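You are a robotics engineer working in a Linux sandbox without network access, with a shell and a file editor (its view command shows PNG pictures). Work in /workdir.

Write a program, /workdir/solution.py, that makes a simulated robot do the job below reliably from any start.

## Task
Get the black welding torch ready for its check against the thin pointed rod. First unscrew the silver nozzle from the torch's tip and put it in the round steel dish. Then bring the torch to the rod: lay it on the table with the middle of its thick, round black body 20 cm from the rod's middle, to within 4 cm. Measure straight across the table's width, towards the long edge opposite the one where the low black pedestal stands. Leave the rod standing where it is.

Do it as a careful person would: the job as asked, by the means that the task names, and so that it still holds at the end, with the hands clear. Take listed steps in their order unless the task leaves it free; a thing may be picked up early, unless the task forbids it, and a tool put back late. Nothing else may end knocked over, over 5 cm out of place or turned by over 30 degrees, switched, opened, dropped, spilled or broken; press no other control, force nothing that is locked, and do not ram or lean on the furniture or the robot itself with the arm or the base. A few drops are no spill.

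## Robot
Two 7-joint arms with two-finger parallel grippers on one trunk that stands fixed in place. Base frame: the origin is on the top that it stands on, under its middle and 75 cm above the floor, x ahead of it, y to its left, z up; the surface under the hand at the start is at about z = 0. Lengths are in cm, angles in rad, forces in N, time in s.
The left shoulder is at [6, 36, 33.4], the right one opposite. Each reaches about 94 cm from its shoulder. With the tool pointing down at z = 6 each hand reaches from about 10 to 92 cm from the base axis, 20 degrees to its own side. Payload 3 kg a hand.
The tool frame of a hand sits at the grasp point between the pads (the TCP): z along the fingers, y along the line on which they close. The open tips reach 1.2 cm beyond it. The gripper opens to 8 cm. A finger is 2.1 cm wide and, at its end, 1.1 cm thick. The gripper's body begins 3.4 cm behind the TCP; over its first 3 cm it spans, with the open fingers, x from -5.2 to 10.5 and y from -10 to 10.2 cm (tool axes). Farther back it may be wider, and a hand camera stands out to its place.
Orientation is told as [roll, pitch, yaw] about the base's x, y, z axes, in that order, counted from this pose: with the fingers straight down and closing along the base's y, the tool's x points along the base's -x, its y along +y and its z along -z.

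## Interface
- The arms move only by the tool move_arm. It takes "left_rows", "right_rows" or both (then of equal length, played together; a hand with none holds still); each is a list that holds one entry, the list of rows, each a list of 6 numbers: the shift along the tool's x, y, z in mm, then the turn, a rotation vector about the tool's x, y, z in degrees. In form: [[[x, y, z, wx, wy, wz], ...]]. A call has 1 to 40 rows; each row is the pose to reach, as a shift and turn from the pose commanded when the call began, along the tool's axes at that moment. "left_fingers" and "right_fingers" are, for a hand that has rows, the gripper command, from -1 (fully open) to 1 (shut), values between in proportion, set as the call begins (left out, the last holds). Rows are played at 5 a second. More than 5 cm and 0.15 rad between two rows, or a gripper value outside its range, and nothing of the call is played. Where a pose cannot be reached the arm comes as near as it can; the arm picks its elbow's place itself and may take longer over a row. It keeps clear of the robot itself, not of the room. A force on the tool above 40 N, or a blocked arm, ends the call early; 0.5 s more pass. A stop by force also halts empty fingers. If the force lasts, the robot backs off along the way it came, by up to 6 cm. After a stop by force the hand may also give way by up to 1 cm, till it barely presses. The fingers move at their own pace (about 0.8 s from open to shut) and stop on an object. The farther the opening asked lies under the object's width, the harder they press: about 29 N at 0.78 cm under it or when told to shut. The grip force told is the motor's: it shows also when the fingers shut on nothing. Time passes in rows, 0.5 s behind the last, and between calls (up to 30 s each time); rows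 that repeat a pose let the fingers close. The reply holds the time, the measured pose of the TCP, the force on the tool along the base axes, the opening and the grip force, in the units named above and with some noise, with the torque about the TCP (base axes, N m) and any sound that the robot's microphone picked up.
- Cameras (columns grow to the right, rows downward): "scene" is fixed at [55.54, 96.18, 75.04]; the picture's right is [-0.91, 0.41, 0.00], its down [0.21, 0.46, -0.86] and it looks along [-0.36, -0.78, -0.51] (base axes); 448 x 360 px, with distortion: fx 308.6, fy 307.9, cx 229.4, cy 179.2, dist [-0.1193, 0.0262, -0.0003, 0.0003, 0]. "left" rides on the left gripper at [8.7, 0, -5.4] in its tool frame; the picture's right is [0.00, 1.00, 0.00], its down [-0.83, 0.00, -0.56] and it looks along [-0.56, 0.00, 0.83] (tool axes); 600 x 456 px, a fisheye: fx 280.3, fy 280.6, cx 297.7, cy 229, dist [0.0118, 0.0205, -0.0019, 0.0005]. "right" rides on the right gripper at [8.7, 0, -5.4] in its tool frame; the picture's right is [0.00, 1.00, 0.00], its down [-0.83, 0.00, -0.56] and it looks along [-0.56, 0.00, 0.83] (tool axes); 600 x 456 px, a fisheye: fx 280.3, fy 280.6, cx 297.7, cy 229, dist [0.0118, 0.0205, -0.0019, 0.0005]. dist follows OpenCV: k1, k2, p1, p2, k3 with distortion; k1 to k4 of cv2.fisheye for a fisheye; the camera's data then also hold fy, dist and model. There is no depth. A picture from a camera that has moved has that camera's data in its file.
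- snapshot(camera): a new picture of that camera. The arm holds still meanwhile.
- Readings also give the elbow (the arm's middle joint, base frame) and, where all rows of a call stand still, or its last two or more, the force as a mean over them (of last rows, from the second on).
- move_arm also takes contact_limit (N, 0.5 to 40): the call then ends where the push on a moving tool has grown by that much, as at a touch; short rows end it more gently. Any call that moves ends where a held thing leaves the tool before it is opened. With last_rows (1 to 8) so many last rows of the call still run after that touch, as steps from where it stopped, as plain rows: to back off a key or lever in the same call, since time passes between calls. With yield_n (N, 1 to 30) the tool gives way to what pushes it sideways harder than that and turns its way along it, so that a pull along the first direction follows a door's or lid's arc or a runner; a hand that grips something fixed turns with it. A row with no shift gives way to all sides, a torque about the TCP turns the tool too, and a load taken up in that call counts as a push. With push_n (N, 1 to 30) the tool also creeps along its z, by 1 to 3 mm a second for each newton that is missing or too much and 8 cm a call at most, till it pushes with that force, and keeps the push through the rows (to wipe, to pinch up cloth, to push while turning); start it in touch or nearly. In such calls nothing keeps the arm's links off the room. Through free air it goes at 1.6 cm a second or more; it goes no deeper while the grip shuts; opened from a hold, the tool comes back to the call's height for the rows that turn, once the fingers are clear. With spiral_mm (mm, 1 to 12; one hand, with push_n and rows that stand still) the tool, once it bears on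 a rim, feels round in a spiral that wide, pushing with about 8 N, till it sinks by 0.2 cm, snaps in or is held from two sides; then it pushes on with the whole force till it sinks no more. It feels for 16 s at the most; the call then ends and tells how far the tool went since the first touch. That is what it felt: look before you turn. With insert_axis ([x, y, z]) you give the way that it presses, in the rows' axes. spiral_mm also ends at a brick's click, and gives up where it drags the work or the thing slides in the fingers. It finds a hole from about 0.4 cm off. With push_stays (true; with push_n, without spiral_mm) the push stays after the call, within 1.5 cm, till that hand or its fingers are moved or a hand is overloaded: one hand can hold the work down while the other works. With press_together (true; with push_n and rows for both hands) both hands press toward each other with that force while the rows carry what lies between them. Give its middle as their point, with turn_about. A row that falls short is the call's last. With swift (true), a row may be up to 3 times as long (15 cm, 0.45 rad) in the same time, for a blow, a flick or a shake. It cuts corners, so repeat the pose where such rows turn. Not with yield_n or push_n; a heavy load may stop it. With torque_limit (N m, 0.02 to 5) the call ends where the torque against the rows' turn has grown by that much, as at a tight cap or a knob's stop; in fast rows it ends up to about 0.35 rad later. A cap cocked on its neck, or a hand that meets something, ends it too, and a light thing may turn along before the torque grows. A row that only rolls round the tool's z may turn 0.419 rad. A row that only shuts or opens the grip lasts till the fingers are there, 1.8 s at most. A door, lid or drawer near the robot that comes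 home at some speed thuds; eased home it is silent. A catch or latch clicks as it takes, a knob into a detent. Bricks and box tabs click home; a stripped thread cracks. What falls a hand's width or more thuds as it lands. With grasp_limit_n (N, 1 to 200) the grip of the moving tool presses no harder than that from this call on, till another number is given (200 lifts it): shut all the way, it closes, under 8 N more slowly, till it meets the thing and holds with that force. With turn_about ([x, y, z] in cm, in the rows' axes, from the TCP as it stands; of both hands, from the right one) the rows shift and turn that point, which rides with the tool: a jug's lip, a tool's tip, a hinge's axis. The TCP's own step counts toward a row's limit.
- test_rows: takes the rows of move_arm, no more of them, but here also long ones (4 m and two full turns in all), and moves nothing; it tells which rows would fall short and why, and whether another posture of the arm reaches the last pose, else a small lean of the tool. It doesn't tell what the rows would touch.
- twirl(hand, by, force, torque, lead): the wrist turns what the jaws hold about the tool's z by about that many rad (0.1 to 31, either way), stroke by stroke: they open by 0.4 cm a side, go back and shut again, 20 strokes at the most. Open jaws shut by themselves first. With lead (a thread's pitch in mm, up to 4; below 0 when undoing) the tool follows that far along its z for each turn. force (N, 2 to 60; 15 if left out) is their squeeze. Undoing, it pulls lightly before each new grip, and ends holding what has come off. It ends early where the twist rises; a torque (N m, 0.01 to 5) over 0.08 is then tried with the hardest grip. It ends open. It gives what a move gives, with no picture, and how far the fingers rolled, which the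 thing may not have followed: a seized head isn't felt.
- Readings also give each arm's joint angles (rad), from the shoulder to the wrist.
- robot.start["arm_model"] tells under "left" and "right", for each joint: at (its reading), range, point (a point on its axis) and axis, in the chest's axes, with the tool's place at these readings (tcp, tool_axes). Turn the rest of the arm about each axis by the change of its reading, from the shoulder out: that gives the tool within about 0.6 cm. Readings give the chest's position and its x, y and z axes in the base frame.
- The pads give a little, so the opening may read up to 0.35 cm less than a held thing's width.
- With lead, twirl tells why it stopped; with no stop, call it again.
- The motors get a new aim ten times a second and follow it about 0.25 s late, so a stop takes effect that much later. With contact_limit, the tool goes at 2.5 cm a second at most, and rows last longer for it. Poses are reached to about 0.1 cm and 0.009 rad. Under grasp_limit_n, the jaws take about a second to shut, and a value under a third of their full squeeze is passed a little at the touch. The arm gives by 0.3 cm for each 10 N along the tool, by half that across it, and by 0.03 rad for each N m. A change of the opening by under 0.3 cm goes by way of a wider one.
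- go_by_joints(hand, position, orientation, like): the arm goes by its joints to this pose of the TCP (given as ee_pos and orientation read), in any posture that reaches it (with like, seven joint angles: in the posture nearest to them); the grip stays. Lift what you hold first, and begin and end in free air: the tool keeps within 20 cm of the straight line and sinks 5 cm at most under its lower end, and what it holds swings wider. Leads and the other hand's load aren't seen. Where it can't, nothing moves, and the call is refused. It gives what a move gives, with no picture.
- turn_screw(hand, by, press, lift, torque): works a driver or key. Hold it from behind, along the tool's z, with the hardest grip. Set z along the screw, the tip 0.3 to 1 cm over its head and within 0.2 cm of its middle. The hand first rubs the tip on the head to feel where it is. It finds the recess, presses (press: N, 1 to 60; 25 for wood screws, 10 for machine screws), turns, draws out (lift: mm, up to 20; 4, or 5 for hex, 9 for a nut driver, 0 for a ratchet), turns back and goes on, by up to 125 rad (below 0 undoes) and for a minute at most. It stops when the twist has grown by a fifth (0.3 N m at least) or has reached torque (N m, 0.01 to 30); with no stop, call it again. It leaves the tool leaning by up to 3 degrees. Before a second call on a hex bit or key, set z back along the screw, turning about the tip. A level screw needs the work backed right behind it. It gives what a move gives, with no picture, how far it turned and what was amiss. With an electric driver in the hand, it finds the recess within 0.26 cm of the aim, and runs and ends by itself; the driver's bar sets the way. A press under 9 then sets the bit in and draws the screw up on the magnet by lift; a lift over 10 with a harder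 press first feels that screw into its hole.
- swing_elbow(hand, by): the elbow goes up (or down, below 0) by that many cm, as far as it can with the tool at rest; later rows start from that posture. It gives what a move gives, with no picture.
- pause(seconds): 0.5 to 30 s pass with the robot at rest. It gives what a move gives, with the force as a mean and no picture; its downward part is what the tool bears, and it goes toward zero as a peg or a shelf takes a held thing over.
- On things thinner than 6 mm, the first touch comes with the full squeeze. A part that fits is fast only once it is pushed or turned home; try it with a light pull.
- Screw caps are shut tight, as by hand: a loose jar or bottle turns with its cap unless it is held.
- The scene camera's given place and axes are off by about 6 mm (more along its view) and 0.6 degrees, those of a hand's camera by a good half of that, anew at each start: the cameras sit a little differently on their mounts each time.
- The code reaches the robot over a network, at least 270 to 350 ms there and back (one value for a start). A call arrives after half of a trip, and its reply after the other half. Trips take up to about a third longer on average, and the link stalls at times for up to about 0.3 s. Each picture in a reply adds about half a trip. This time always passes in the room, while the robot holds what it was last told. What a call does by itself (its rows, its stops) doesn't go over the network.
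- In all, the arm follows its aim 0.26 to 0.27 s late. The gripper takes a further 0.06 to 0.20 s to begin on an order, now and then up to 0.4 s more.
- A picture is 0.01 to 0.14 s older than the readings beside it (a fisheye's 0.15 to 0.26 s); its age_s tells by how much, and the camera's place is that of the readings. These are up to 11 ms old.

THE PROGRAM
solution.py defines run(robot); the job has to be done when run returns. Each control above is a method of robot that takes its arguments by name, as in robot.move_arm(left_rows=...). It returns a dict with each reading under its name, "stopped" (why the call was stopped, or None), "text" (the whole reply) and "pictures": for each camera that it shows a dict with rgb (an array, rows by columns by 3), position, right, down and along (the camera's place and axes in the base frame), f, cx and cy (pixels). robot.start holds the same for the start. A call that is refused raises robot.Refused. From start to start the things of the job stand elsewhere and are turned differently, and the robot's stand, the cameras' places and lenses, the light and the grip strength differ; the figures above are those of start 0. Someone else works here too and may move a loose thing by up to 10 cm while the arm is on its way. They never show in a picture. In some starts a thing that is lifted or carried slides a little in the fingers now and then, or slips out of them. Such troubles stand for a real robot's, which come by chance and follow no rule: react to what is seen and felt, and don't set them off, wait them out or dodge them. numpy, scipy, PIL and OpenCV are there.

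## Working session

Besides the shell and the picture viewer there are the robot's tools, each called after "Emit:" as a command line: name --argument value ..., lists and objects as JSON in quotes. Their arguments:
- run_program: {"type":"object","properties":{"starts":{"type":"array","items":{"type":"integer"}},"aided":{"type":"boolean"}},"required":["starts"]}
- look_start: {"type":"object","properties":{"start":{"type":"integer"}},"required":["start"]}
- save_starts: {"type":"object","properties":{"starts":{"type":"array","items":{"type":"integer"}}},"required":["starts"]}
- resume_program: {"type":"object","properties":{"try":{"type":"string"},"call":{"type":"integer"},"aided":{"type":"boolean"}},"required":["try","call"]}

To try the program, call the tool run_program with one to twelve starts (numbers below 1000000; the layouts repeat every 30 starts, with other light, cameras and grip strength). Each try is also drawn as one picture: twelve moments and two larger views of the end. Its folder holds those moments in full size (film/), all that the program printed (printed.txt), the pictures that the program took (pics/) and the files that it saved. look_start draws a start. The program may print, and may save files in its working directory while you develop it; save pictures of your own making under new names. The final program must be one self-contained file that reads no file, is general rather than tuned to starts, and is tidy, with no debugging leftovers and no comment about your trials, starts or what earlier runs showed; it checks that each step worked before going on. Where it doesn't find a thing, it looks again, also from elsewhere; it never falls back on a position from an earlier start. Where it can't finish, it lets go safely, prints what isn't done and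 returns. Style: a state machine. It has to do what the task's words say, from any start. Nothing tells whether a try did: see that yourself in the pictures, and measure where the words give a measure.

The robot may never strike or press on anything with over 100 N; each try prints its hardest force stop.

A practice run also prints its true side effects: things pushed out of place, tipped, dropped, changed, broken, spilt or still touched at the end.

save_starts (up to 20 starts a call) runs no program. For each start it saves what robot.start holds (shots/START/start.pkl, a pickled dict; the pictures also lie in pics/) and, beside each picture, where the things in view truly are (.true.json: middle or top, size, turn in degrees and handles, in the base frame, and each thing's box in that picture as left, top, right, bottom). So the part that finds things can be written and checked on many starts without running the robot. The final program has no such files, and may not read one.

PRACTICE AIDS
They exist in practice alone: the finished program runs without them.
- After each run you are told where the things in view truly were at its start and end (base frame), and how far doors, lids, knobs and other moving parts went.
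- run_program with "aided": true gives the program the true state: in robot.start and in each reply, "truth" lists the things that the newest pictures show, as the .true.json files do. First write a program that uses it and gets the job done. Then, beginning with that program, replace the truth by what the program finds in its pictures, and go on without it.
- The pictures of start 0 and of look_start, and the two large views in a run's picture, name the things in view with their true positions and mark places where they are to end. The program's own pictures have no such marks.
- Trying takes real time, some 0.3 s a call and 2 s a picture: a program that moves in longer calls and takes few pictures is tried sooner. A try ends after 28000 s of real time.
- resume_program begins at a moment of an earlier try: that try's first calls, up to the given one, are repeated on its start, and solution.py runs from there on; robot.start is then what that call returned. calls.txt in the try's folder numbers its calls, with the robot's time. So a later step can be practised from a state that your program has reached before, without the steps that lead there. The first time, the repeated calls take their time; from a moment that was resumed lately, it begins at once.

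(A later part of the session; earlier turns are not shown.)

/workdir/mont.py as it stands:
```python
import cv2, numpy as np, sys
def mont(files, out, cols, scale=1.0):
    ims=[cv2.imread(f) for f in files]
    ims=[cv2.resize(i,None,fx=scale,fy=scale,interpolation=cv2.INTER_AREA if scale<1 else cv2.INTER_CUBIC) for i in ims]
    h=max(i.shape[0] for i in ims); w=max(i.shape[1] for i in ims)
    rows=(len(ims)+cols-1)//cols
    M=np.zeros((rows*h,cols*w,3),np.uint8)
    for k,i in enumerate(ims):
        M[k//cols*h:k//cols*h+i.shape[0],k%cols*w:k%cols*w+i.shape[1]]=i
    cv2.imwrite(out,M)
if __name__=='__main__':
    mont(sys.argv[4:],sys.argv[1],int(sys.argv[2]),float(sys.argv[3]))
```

View /workdir/v/s1.png

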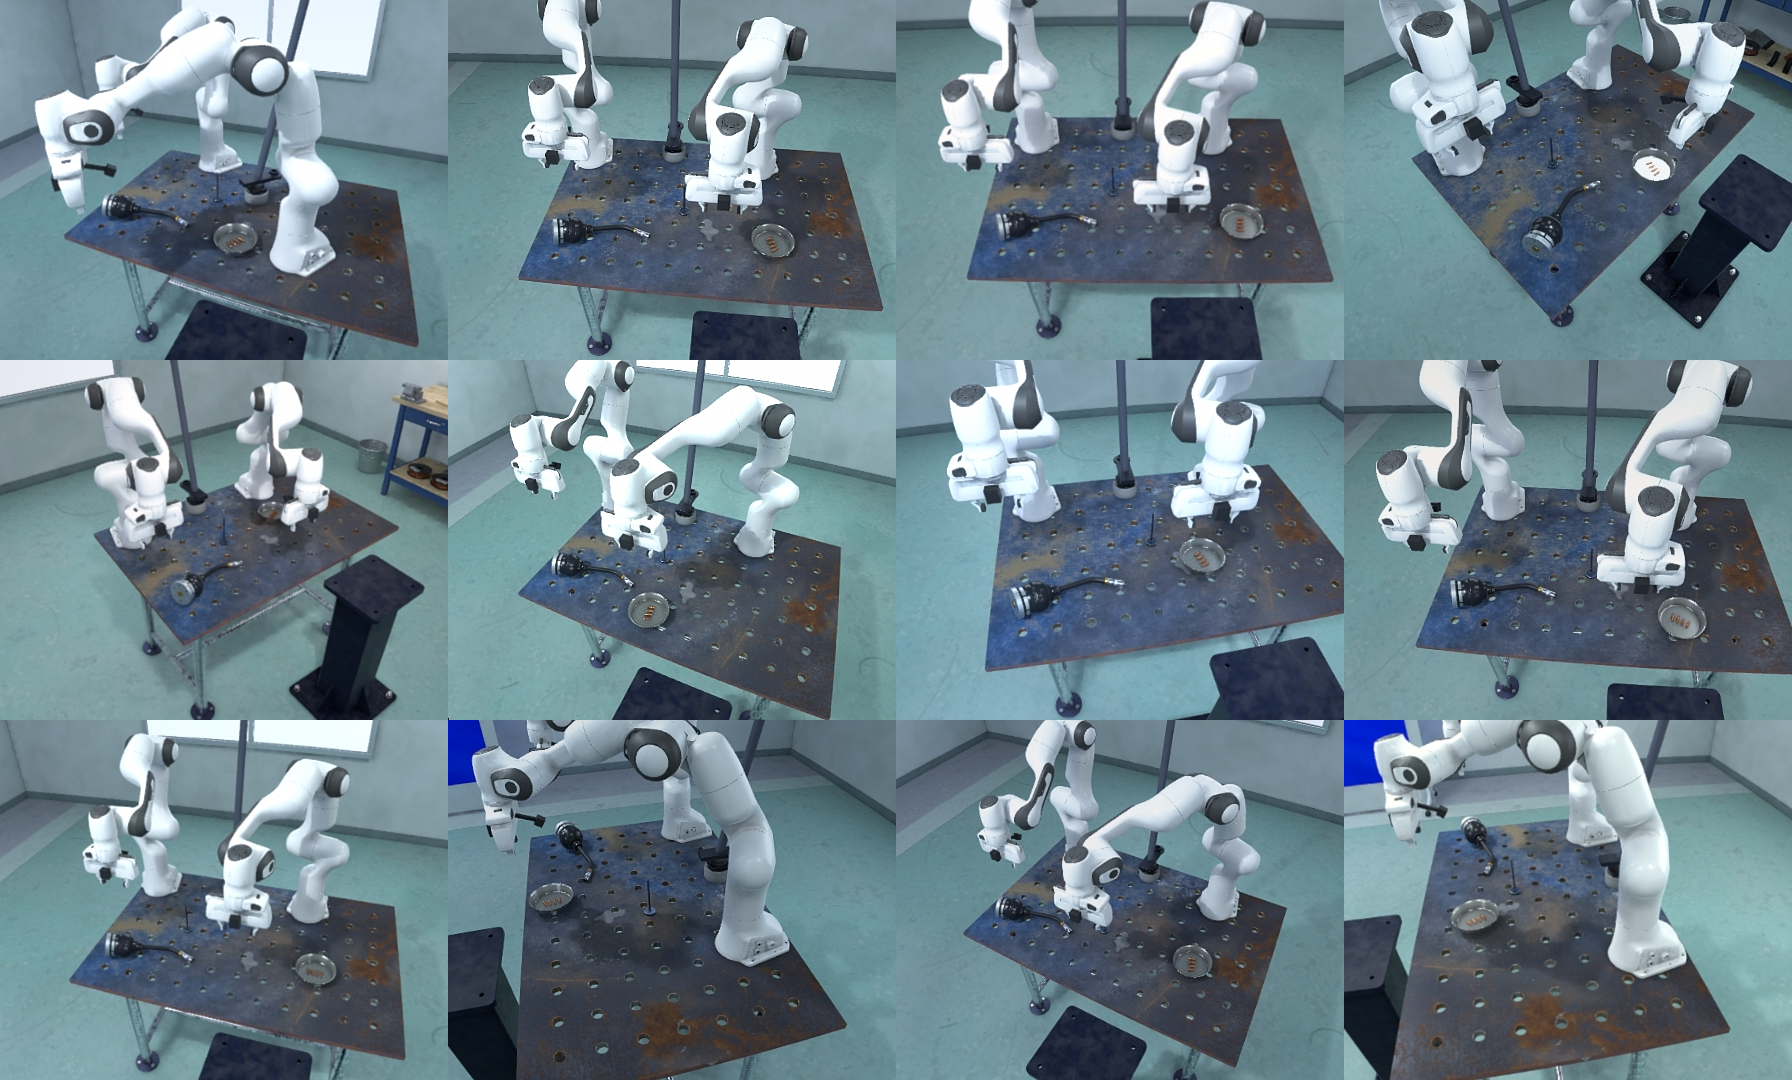

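```bash
cd /workdir; python3 mont.py v/s2.png 5 0.85 $(for i in $(seq 12 29); do echo shots/$i/pics/000_scene.png; done); python3 mont.py v/s3.png 3 1 $(for i in 1 3 13; do echo shots/$i/pics/000_right.png; done; for i in 1 3 13; do echo shots/$i/pics/000_left.png; done)
```

```text
(no output)
```

View /workdir/v/s2.png

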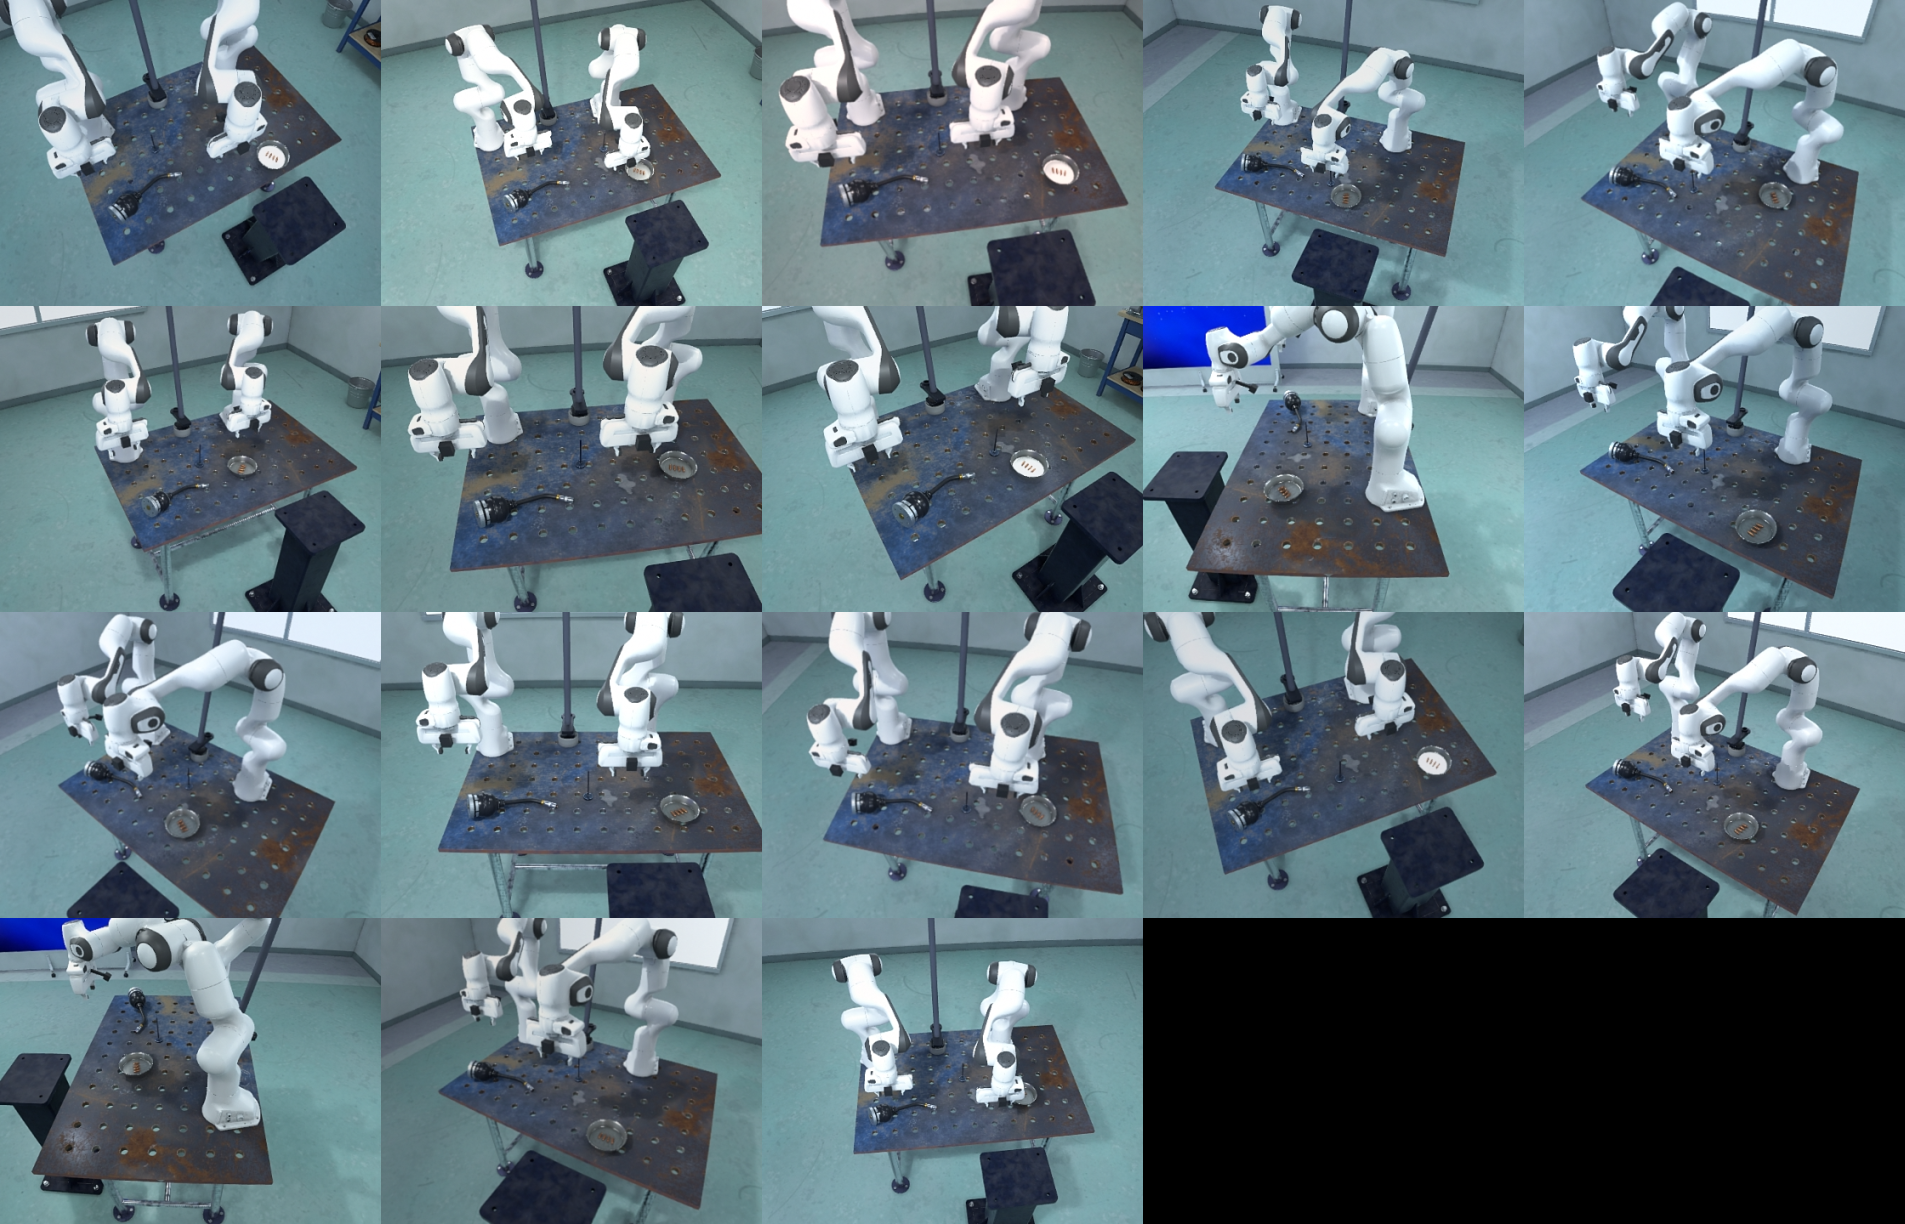

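View /workdir/v/s3.png

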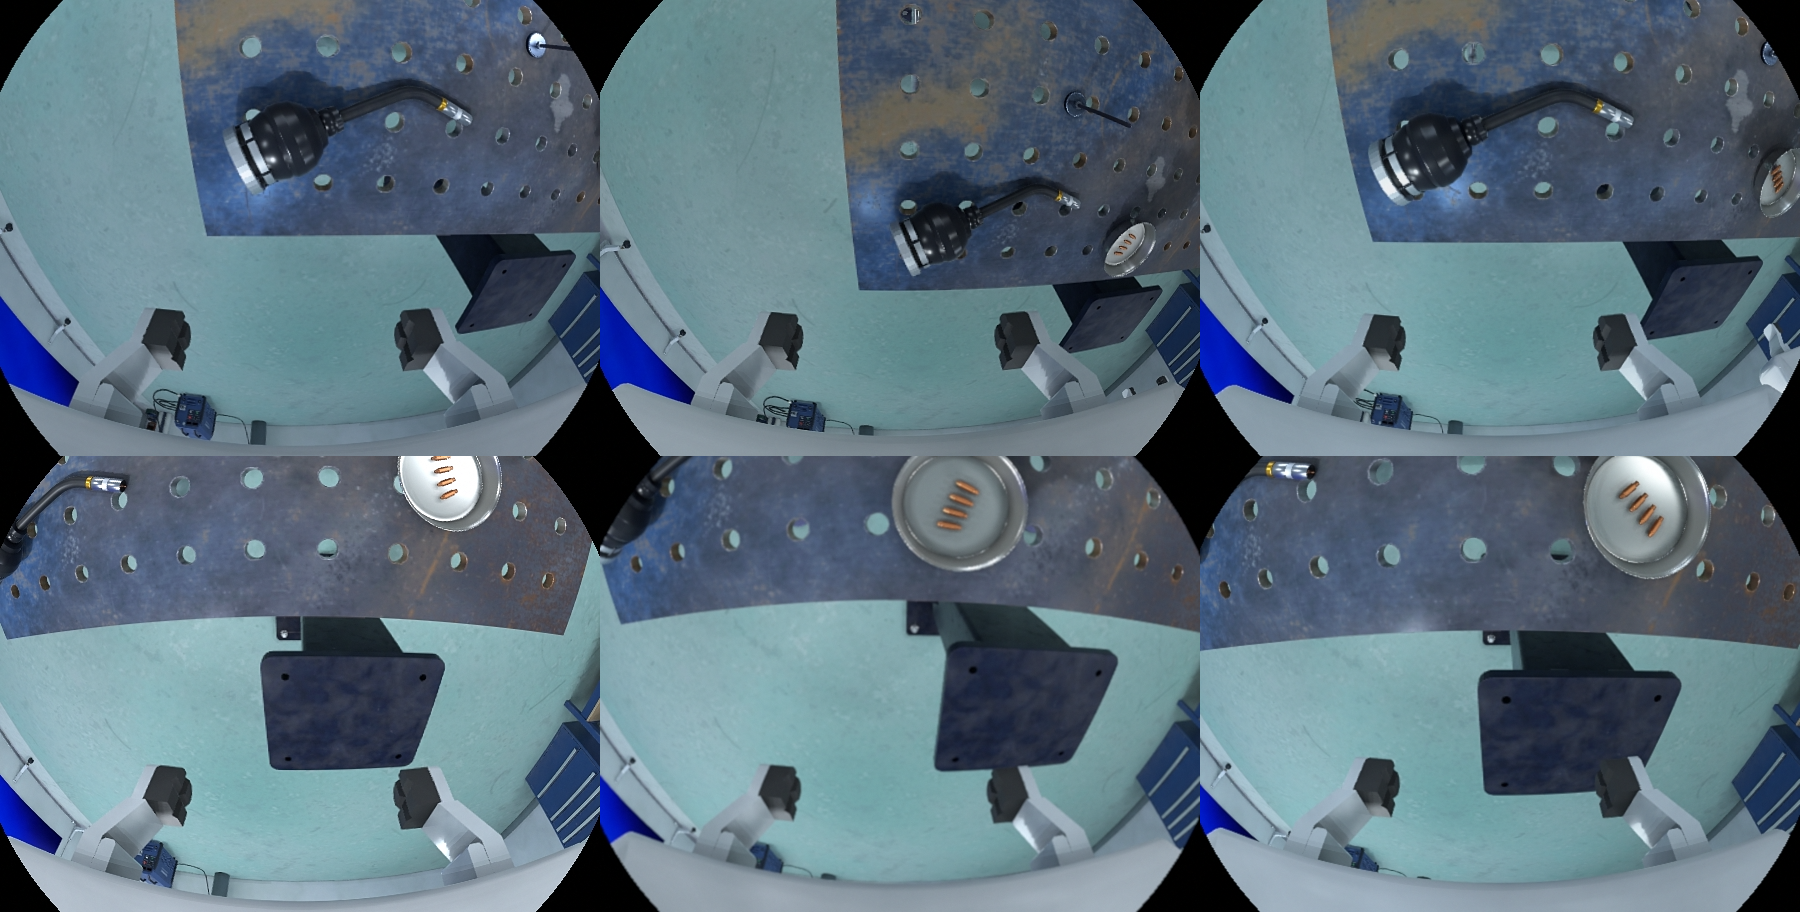

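Emit:
look_start --start 3

```text
clock: 0.0
left_ee_pos: [68.27, 2.48, 30.2]
left_orientation: [0.0, 0.0, 0.0]
left_force: [0.3, -0.2, -0.1]
left_moment: [-0.03, 0.01, -0.03]
left_gripper_width: 8.0
left_grip_force: 0.1
left_joint angles: [0.454, 0.529, 0.052, 1.4, -0.028, 1.215, 0.51]
left_elbow: [26.43, 25.19, 56.59]
right_ee_pos: [35.69, -41.8, 35.56]
right_orientation: [0.0, 0.0, 0.0]
right_force: [-0.5, -0.5, -0.3]
right_moment: [-0.02, -0.03, 0.0]
right_gripper_width: 8.0
right_grip_force: 0.0
right_joint angles: [-0.173, -0.824, -0.017, 2.724, -0.014, 1.241, -0.18]
right_elbow: [-11.27, -33.39, 60.81]
chest position: [-0.0, -0.01, 33.41]
chest axes: [[1.0, 0.0, 0.0], [0.0, 1.0, 0.0], [0.0, 0.0, 1.0]]
pictures: runs/003_start3/pics/000_scene.png, runs/003_start3/pics/000_right.png, runs/003_start3/pics/000_left.png
```

```bash
cd /workdir; python3 mont.py v/a.png 2 2 runs/003_start3/pics/000_scene.png start0/pics/000_scene.png; python3 - <<'E'
import cv2
a=cv2.imread('shots/1/pics/000_right.png')[60:220,210:490]
cv2.imwrite('v/b.png',cv2.resize(a,None,fx=5,fy=5,interpolation=cv2.INTER_CUBIC))
E
ls runs/003_start3 runs/003_start3/pics
```

```text
runs/003_start3:
pics

runs/003_start3/pics:
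000_left.json
000_left.png
000_right.json
000_right.png
000_scene.json
000_scene.png
```

View /workdir/v/a.png

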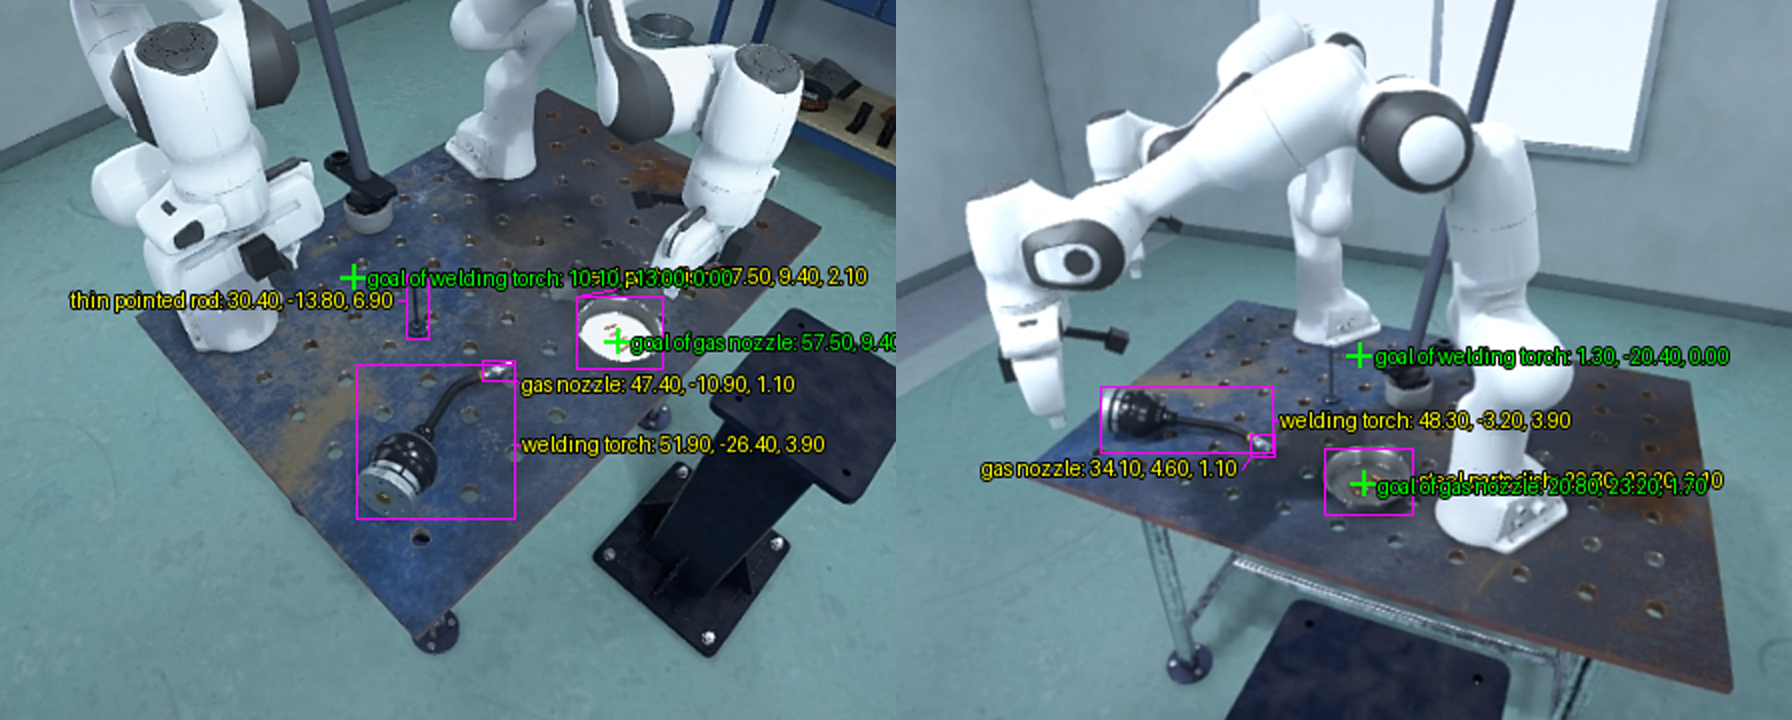

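View /workdir/v/b.png

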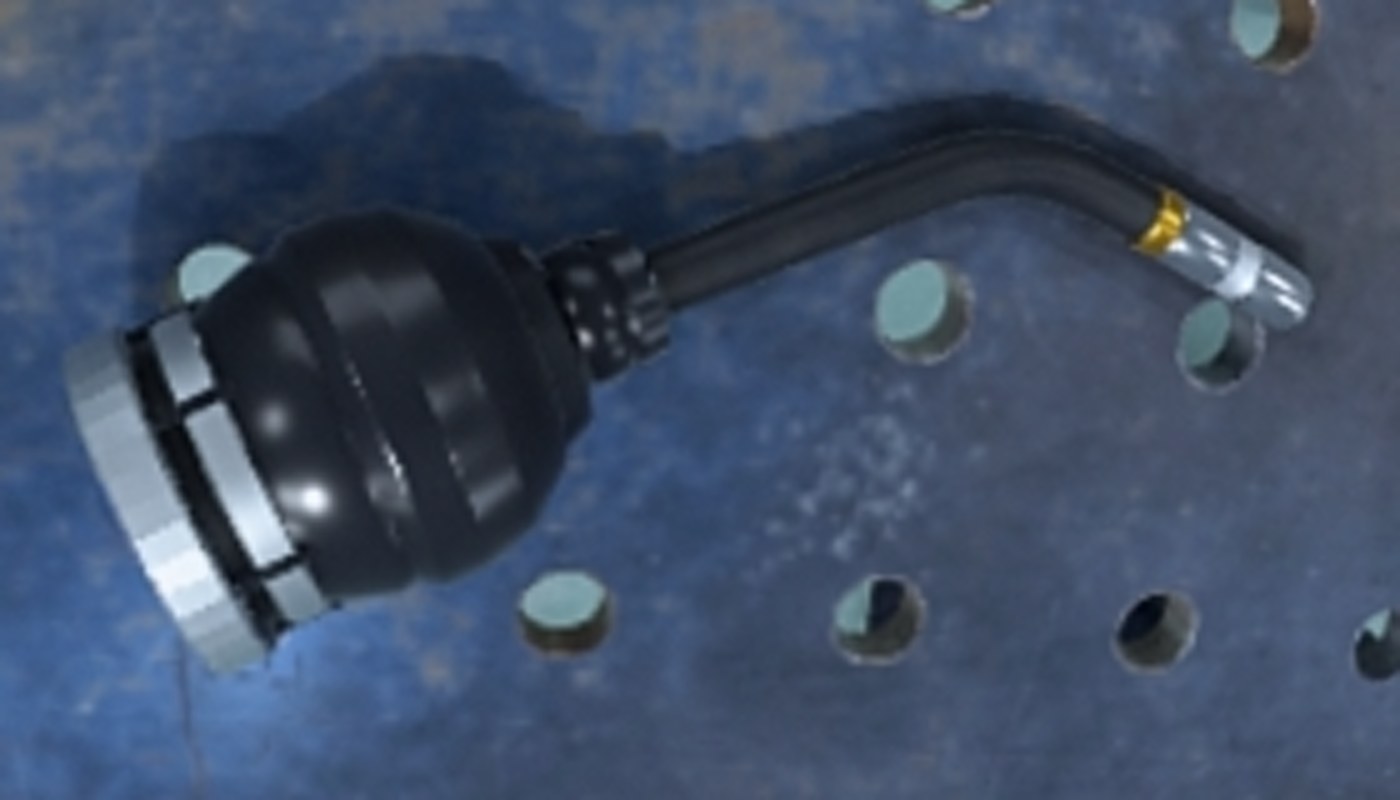

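```bash
mkdir -p /workdir/dev && cd /workdir && cat > dev/lib0.py <<'E'
import numpy as np, cv2, pickle
from scipy.spatial.transform import Rotation as Rot
np.set_printoptions(precision=2, suppress=True, linewidth=200)
R0=np.diag([-1.,1,-1])
def unit(v):
    v=np.asarray(v,float); return v/np.linalg.norm(v)
def rpy2R(o): return Rot.from_euler('xyz',o).as_matrix()@R0
def R2rpy(R): return Rot.from_matrix(R@R0).as_euler('xyz')
def rotv(v): return Rot.from_rotvec(v).as_matrix()
def frame(z,x):
    z=unit(z); x=unit(np.asarray(x,float)-z*np.dot(x,z)); return np.column_stack([x,np.cross(z,x),z])
CAM_P=np.array([8.7,0,-5.4]); CAM_R=np.column_stack([[0,1,0],unit([-0.8268,0,-0.5624]),unit([-0.5624,0,0.8268])])
def look_pose(eye,target,down):
    a=unit(np.asarray(target,float)-eye); d=unit(np.asarray(down,float)-a*np.dot(down,a)); r=np.cross(d,a)
    R=np.column_stack([r,d,a])@CAM_R.T
    return np.asarray(eye,float)-R@CAM_P,R
class Bot:
    def __init__(s,robot): s.r=robot; s.last=robot.start; s.log=[]
    def pose(s,h): return np.array(s.last[h+'_ee_pos']),rpy2R(s.last[h+'_orientation'])
    def rows(s,h,p,R,step=3.0,turn=0.1,n=None):
        p0,Ra=s.pose(h); d=Ra.T@(np.asarray(p)-p0); w=Rot.from_matrix(Ra.T@R).as_rotvec()
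        n=n or max(1,int(np.ceil(max(np.linalg.norm(d)/step,np.linalg.norm(w)/turn))))
        return [list(map(float,np.r_[d*10*k/n,np.degrees(w)*k/n])) for k in range(1,n+1)]
    def move(s,h,p,R=None,step=3.0,turn=0.1,fingers=None,**kw):
        if R is None: R=s.pose(h)[1]
        while True:
            rows=s.rows(h,p,R,step,turn); more=len(rows)>40
            a={h+'_rows':[rows[:40]]}
            if fingers is not None: a[h+'_fingers']=fingers
            s.last=s.r.move_arm(**a,**kw)
            if s.last['stopped']: print('STOP',s.last['stopped'])
            if not more or s.last['stopped']: break
        e=np.linalg.norm(s.pose(h)[0]-p); ea=Rot.from_matrix(s.pose(h)[1].T@R).magnitude()
        if e>0.5 or ea>0.03: print('short',h,round(e,2),round(ea,3))
        return s.last
    def grip(s,h,f,n=5,**kw):
        s.last=s.r.move_arm(**{h+'_rows':[[[0]*6]*n],h+'_fingers':f},**kw); return s.last
    def snap(s,c,name=None):
        r=s.r.snapshot(camera=c); p=r['pictures'][c]
        s.log.append((name,c,p,{k:v for k,v in r.items() if k not in('pictures','text')})); return p
    def show(s,h,tag=''):
        l=s.last; print(tag,h,'t',l['clock'],'p',l[h+'_ee_pos'],'o',l[h+'_orientation'],'F',l[h+'_force'],'M',l[h+'_moment'],'w',l[h+'_gripper_width'],'g',l[h+'_grip_force'],'q',l[h+'_joint angles'],l['stopped'])
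    def save(s,n): pickle.dump(s.log,open(n,'wb'))
def project(pic,P):
    P=np.asarray(P,float); R=np.array([pic['right'],pic['down'],pic['along']]); c=(P-pic['position'])@R.T
    k=pic['dist']; r=np.hypot(c[...,0],c[...,1])+1e-12
    if pic['model']=='fisheye':
        t=np.arctan2(r,c[...,2]); t2=t*t; td=t*(1+t2*(k[0]+t2*(k[1]+t2*(k[2]+t2*k[3])))); x=c[...,0]*td/r; y=c[...,1]*td/r
    else:
        a=c[...,0]/c[...,2]; b=c[...,1]/c[...,2]; r2=a*a+b*b; g=1+r2*(k[0]+r2*(k[1]+r2*k[4]))
        x=a*g+2*k[2]*a*b+k[3]*(r2+2*a*a); y=b*g+k[2]*(r2+2*b*b)+2*k[3]*a*b
    return np.stack([pic['f']*x+pic['cx'],pic['fy']*y+pic['cy']],-1)
def ortho(pic,o,ex,ey,w,h,res):
    X,Y=np.meshgrid(np.arange(0,w,res),np.arange(0,h,res))
    P=np.asarray(o)+X[...,None]*ex+Y[...,None]*ey
    uv=project(pic,P).astype(np.float32)
    return cv2.remap(pic['rgb'],uv[...,0],uv[...,1],cv2.INTER_CUBIC)
E
cat > dev/e1.py <<'E'
def run(robot):
    b=Bot(robot); h='right'
    print(robot.start.get('truth'))
    views=[([54,-30,24],[54,-30,4],[1,0,0]),([49,-20,22],[49,-20,3],[1,0,0]),([47,-9,18],[47,-9,1],[1,0,0]),
           ([36,-12,16],[47,-10,1],[1,0,0]),([36,-30,18],[54,-30,4],[1,0,0]),([45,-45,22],[54,-30,4],[1,0,0])]
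    for e,t,d in views:
        p,R=look_pose(np.array(e,float),t,d); b.move(h,p,R); b.show(h); 
        if len(b.log)==0: print(b.last['text']); print(b.last.keys(), list(b.last['pictures']))
        b.snap(h)
    b.save('e1.pkl')
E
cat dev/lib0.py dev/e1.py > solution.py
```

```text
(no output)
```

Emit:
run_program --starts '[1]' --aided true

```text
start 1: the program ran to its end; ended at 16 s after 12 calls; force stops 0; side effects: none; picture: runs/004_start1/film.png
truly, at the start (base frame, cm): welding torch middle [51.9, -21.4, 3.9], turned -19.0 degrees; gas nozzle middle [47.4, -5.9, 1.1], turned -19.0 degrees; steel parts dish middle [48.1, 40.1, 2.1], turned -72.0 degrees; welding table top top [30.0, 15.0, 0.0], turned -90.0 degrees; contact tip middle [50.6, 40.9, 1.7], turned 33.0 degrees; contact tip middle [49.0, 40.4, 1.7], turned 28.0 degrees; contact tip middle [47.3, 39.8, 1.7], turned 23.0 degrees; contact tip middle [45.7, 39.3, 1.7], turned 18.0 degrees
truly, at the end (base frame, cm): welding torch middle [51.9, -21.4, 3.9], turned -19.0 degrees; gas nozzle middle [47.4, -5.9, 1.1], turned -19.0 degrees; steel parts dish middle [48.1, 40.1, 2.1], turned -72.0 degrees; welding table top top [30.0, 15.0, 0.0], turned -90.0 degrees; contact tip middle [50.6, 40.9, 1.7], turned 33.0 degrees; contact tip middle [49.0, 40.4, 1.7], turned 28.0 degrees; contact tip middle [47.3, 39.8, 1.7], turned 23.0 degrees; contact tip middle [45.7, 39.3, 1.7], turned 18.0 degrees
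z': [1.4, 2.1]}, {'name': 'contact tip', 'centre': [47.3, 39.8, 1.7], 'size': [0.8, 2.8, 0.7], 'yaw': 23.0, 'tilt': 0, 'foot_top_z': [1.4, 2.1]}, {'name': 'contact tip', 'centre': [45.7, 39.3, 1.7], 'size': [0.8, 2.8, 0.7], 'yaw': 18.0, 'tilt': 0, 'foot_top_z': [1.4, 2.1]}]
 right t 2.2 p [58.22, -29.98, 14.66] o [-0.002, 0.599, 0.002] F [0.9, 0.6, 0.2] M [-0.01, 0.01, -0.01] w 7.99 g 0.1 q [0.045, 0.527, 0.056, 1.785, 0.028, 1.424, 0.089] None
clock: 2.2
left_ee_pos: [64.12, 20.85, 34.36]
left_orientation: [0.0, 0.0, 0.0]
left_force: [0.6, 0.1, -0.4]
left_moment: [0.02, -0.02, -0.04]
left_gripper_width: 8.03
left_grip_force: 0.0
left_joint angles: [0.176, 0.15, 0.082, 1.847, -0.014, 1.145, 0.264]
left_elbow: [18.31, 33.12, 63.37]
right_ee_pos: [58.22, -29.98, 14.66]
right_orientation: [-0.002, 0.599, 0.002]
right_force: [0.9, 0.6, 0.2]
right_moment: [-0.01, 0.01, -0.01]
right_gripper_width: 7.99
right_grip_force: 0.1
right_joint angles: [0.045, 0.527, 0.056, 1.785, 0.028, 1.424, 0.089]
right_elbow: [29.27, -34.52, 56.39]
right joints allow a turn about the tool's z of: [2.094, -4.363]
chest position: [-0.02, -0.0, 33.38]
chest axes: [[1.0, 0.0, 0.0], [0.0, 1.0, 0.0], [0.0, 0.0, 1.0]]
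dict_keys(['stopped', 'text', 'clock', 'left_ee_pos', 'left_orientation', 'left_force', 'left_moment', 'left_gripper_width', 'left_grip_force', 'left_joint angles', 'left_elbow', 'right_ee_pos', 'right_orientation', 'right_force', 'right_moment', 'right_gripper_width', 'right_grip_force', 'right_joint angles', 'right_elbow', "right joints allow a turn about the tool's z of", 'chest position', 'chest axes', 'truth', 'pictures']) []
 right t 4.5 p [53.14, -20.03, 12.51] o [0.004, 0.597, -0.003] F [-0.8, -0.5, -0.6] M [-0.01, 0.02, 0.0] w 7.99 g 0.1 q [0.147, 0.482, 0.133, 1.937, 0.105, 1.304, 0.229] None
 right t 6.7 p [51.19, -8.97, 8.69] o [0.0, 0.598, 0.003] F [0.2, -0.7, 0.2] M [0.0, 0.02, 0.0] w 7.99 g 0.1 q [0.272, 0.611, 0.201, 1.852, 0.148, 1.234, 0.377] None
 right t 9.7 p [44.74, -11.32, 10.95] o [0.133, -0.033, -0.002] F [-0.7, 0.1, 0.8] M [-0.02, -0.04, 0.0] w 7.99 g 0.0 q [0.318, 0.168, 0.243, 2.595, 0.19, 0.291, 0.377] None
 right t 12.5 p [45.86, -30.03, 15.59] o [0.0, -0.312, 0.0] F [0.5, 0.5, 0.0] M [0.0, 0.01, 0.0] w 7.99 g 0.1 q [0.045, -0.115, 0.038, 2.89, -0.363, 0.059, 0.445] None
 right t 15.8 p [52.31, -40.31, 16.39] o [0.707, 0.176, 0.145] F [-0.2, 0.4, -0.5] M [-0.01, -0.01, 0.01] w 7.99 g 0.0 q [0.326, 0.335, -0.646, 2.182, 0.759, 1.337, -0.859] None
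```

```bash
cd /workdir; ls runs/004_start1 runs/004_start1/pics; python3 mont.py v/a.png 3 1 runs/004_start1/pics/0*[1-9]_right.png runs/004_start1/pics/010_right.png 2>&1 | tail -1
```

```text
runs/004_start1:
calls.txt
e1.pkl
film
film.png
pics
printed.txt
solution.py

runs/004_start1/pics:
000_left.json
000_left.png
000_right.json
000_right.png
000_scene.json
000_scene.png
002_right.json
002_right.png
004_right.json
004_right.png
007_right.json
007_right.png
009_right.json
009_right.png
012_right.json
012_right.png
014_right.json
014_right.png
```

```bash
cd /workdir; python3 mont.py v/a.png 3 1 $(ls runs/004_start1/pics/0*_right.png | tail -6); cat runs/004_start1/calls.txt | cut -c1-150 | head -5
```

```text
1 2.2 s move_arm
2 2.6 s snapshot
3 4.5 s move_arm
4 4.8 s snapshot
5 6.7 s move_arm
```

View /workdir/v/a.png

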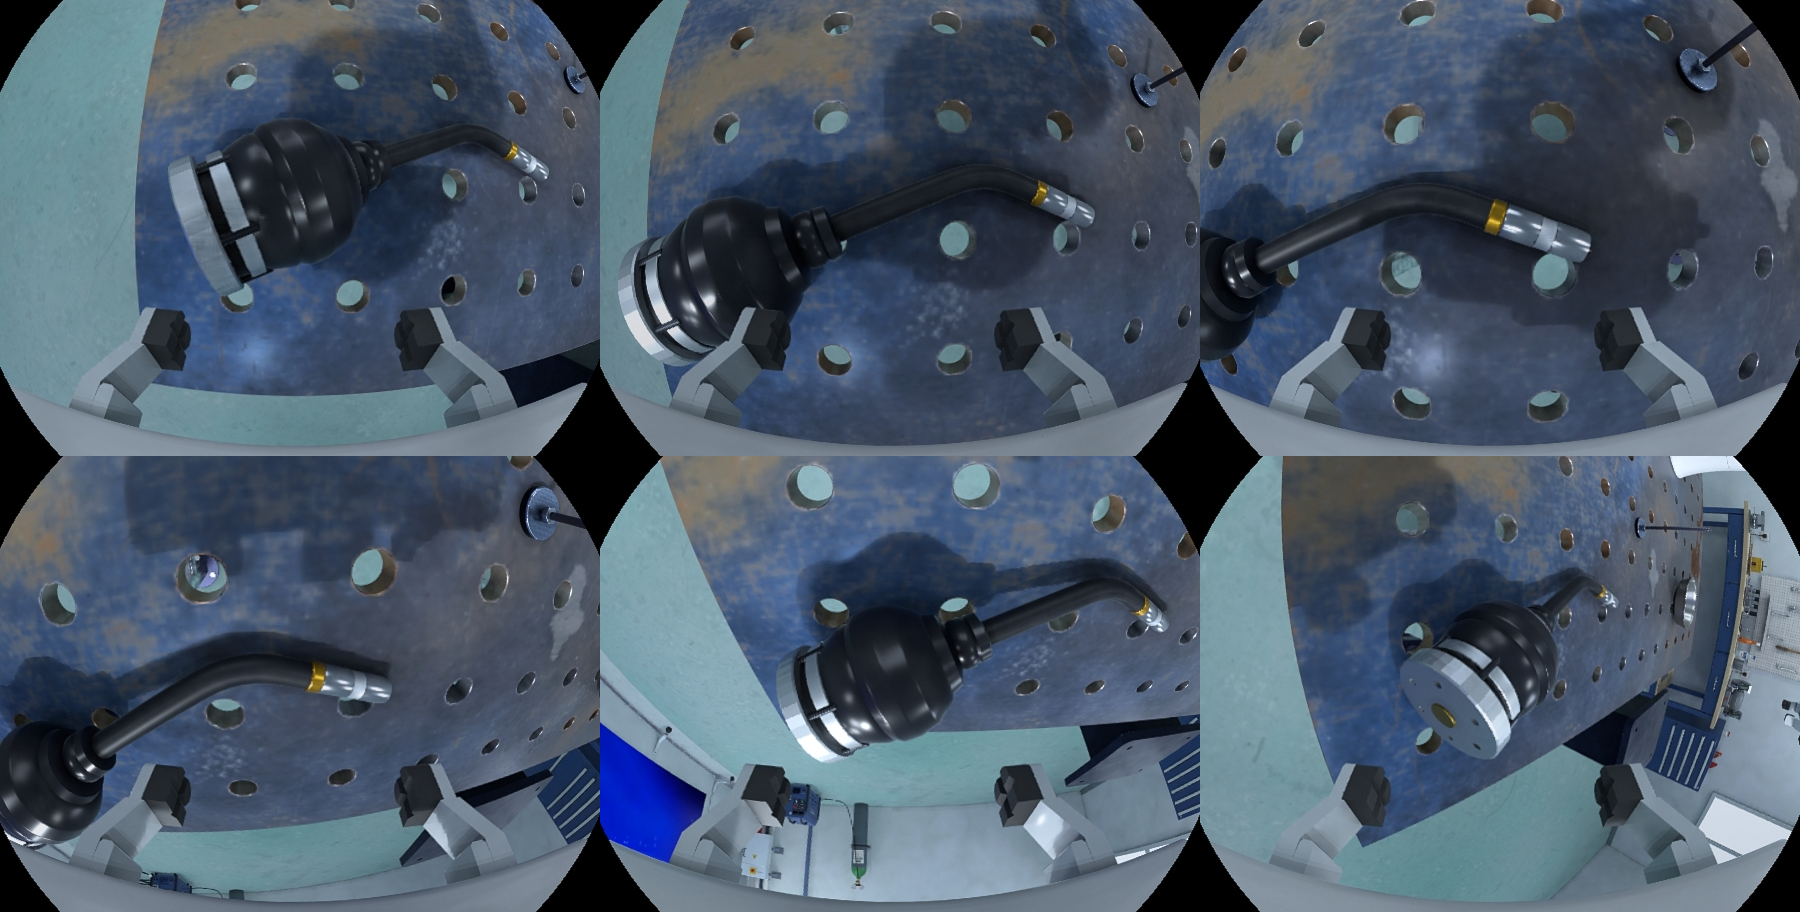

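```bash
cd /workdir; cat > dev/m1.py <<'E'
exec(open('dev/lib0.py').read())
L=pickle.load(open('runs/004_start1/e1.pkl','rb'))
N=np.array([47.4,-5.9,1.1]); t=np.radians(2); y=np.radians(19)
ez=np.array([np.sin(y)*np.cos(t),np.cos(y)*np.cos(t),-np.sin(t)])
C=np.array([51.9,-21.4,3.9]); ex=unit((C-N)-ez*np.dot(C-N,ez)); print(ex,ez,np.dot(C-N,ex),np.dot(C-N,ez))
ims=[]
for i in (0,1,2):
    res=0.04; o=N-ez*32-ex*4
    im=ortho(L[i][2],o,ez,ex,37,27,res).copy()
    im=(255*(im/255.)**0.6).astype(np.uint8)
    for k in range(-32,6,2):
        x=int((k+32)/res); cv2.line(im,(x,0),(x,8),(255,255,0)); cv2.putText(im,str(k),(x,20),0,0.35,(255,255,0))
        for j in range(-4,24,2): cv2.circle(im,(x,int((j+4)/res)),1,(255,255,0),-1)
    for j in range(-4,24,2): cv2.putText(im,str(j),(3,int((j+4)/res)),0,0.35,(255,255,0))
    ims.append(im)
cv2.imwrite('v/a.png',np.hstack(ims[:2])[...,::-1])
E
python3 dev/m1.py
```

```text
[ 0.92 -0.31  0.24] [ 0.33  0.94 -0.03] 9.59047600401565 -13.280164532730756
```

View /workdir/v/a.png

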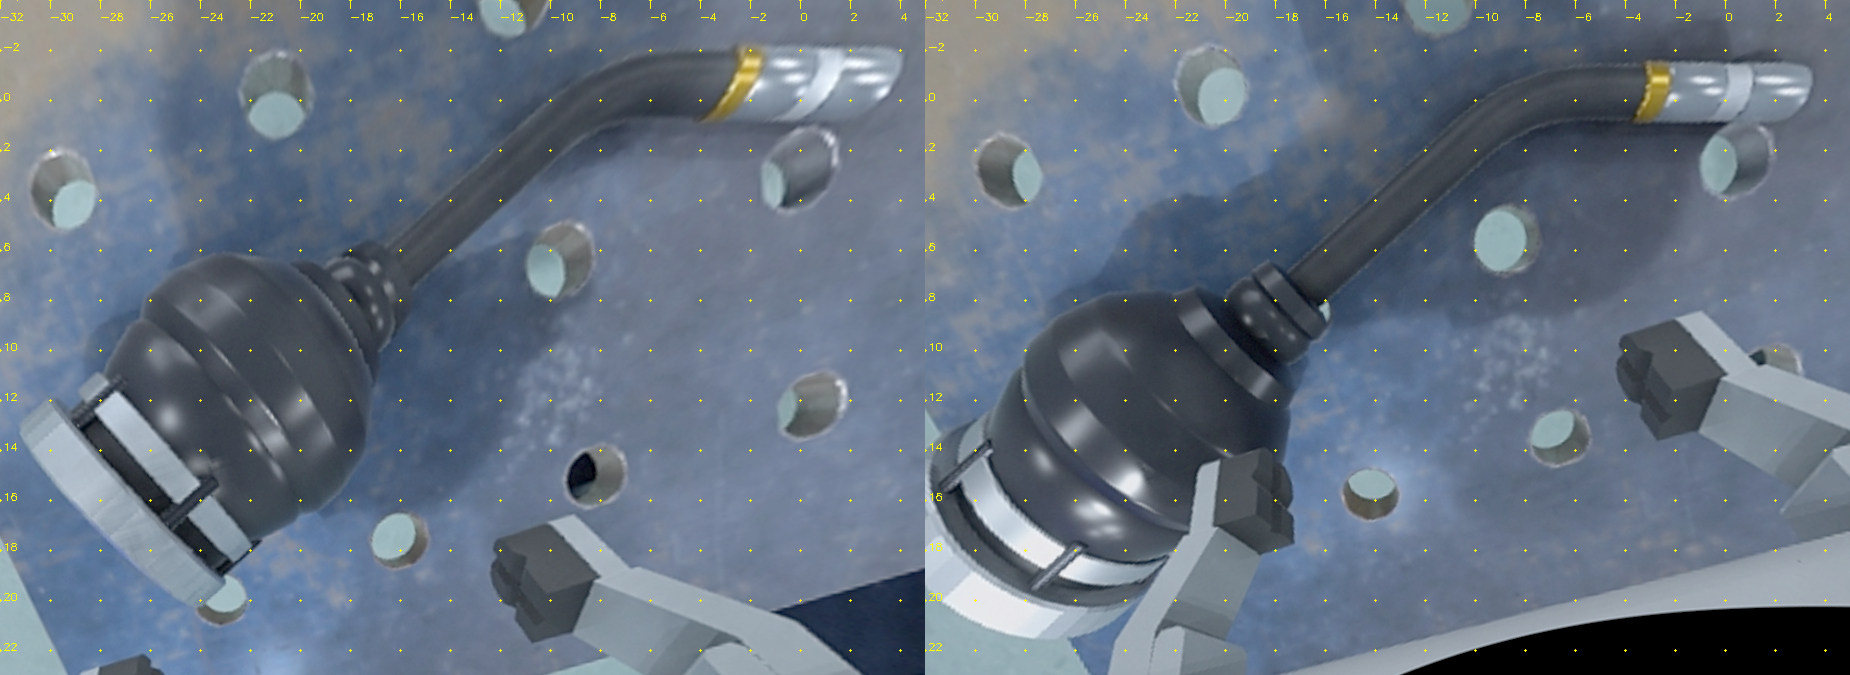

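```bash
cd /workdir; cat > dev/m2.py <<'E'
exec(open('dev/lib0.py').read())
import sys
L=pickle.load(open('runs/004_start1/e1.pkl','rb'))
N=np.array([47.4,-5.9,1.1]); t=np.radians(2); y=np.radians(19)
ez=np.array([np.sin(y)*np.cos(t),np.cos(y)*np.cos(t),-np.sin(t)])
C=np.array([51.9,-21.4,3.9]); ex=unit((C-N)-ez*np.dot(C-N,ez)); ey=np.cross(ez,ex)
bend=np.radians(40); B=N-ez*7.6; ax=-ez*np.cos(bend)+ex*np.sin(bend)
prof=[(3,0.95),(11.9,.95),(12.0,1.75),(12.8,1.75),(14.6,1.75),(14.7,2.5),(15.6,2.8),(17.5,4.3),(19,4.85),(20.5,4.9),(22.5,4.4),(23.8,3.9),(24.8,3.9),(25.4,4.5),(26.8,4.5)]
noz=[(-4,.95),(-3.3,1.05),(-2.6,1.05),(0,1.0),(2.6,0.9)]
def ring(c,a,r):
    u=unit(np.cross(a,[0.1,0.2,1])); v=np.cross(a,u); th=np.linspace(0,2*np.pi,60)
    return c+r*(np.outer(np.cos(th),u)+np.outer(np.sin(th),v))
ims=[]
for i,(x0,y0) in zip((0,1,2,4),((150,100),(0,140),(0,130),(160,100))):
    pic=L[i][2]; S=2; im=(255*(pic['rgb']/255.)**0.6).astype(np.uint8); im=cv2.resize(im,None,fx=S,fy=S,interpolation=cv2.INTER_CUBIC)
    for c,a,r in [(B+ax*s,ax,r) for s,r in prof]+[(N+ez*s,ez,r) for s,r in noz]:
        P=ring(c,a,r); vis=np.einsum('ij,ij->i',P-c,pic['position']-P)>-0.1*r*20
        for p in (project(pic,P[vis])+.5)*S-.5: cv2.circle(im,(int(round(p[0])),int(round(p[1]))),0,(255,0,0),-1)
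    ims.append(im[y0*S:(y0+230)*S,x0*S:(x0+440)*S])
cv2.imwrite('v/a.png',np.vstack([np.hstack(ims[:2]),np.hstack(ims[2:])])[...,::-1])
print(B,ax,B+ax*13.3,B+ax*20)
E
python3 dev/m2.py
```

```text
[ 44.93 -13.08   1.37] [ 0.34 -0.92  0.18] [ 49.48 -25.34   3.8 ] [ 51.77 -31.51   5.03]
```

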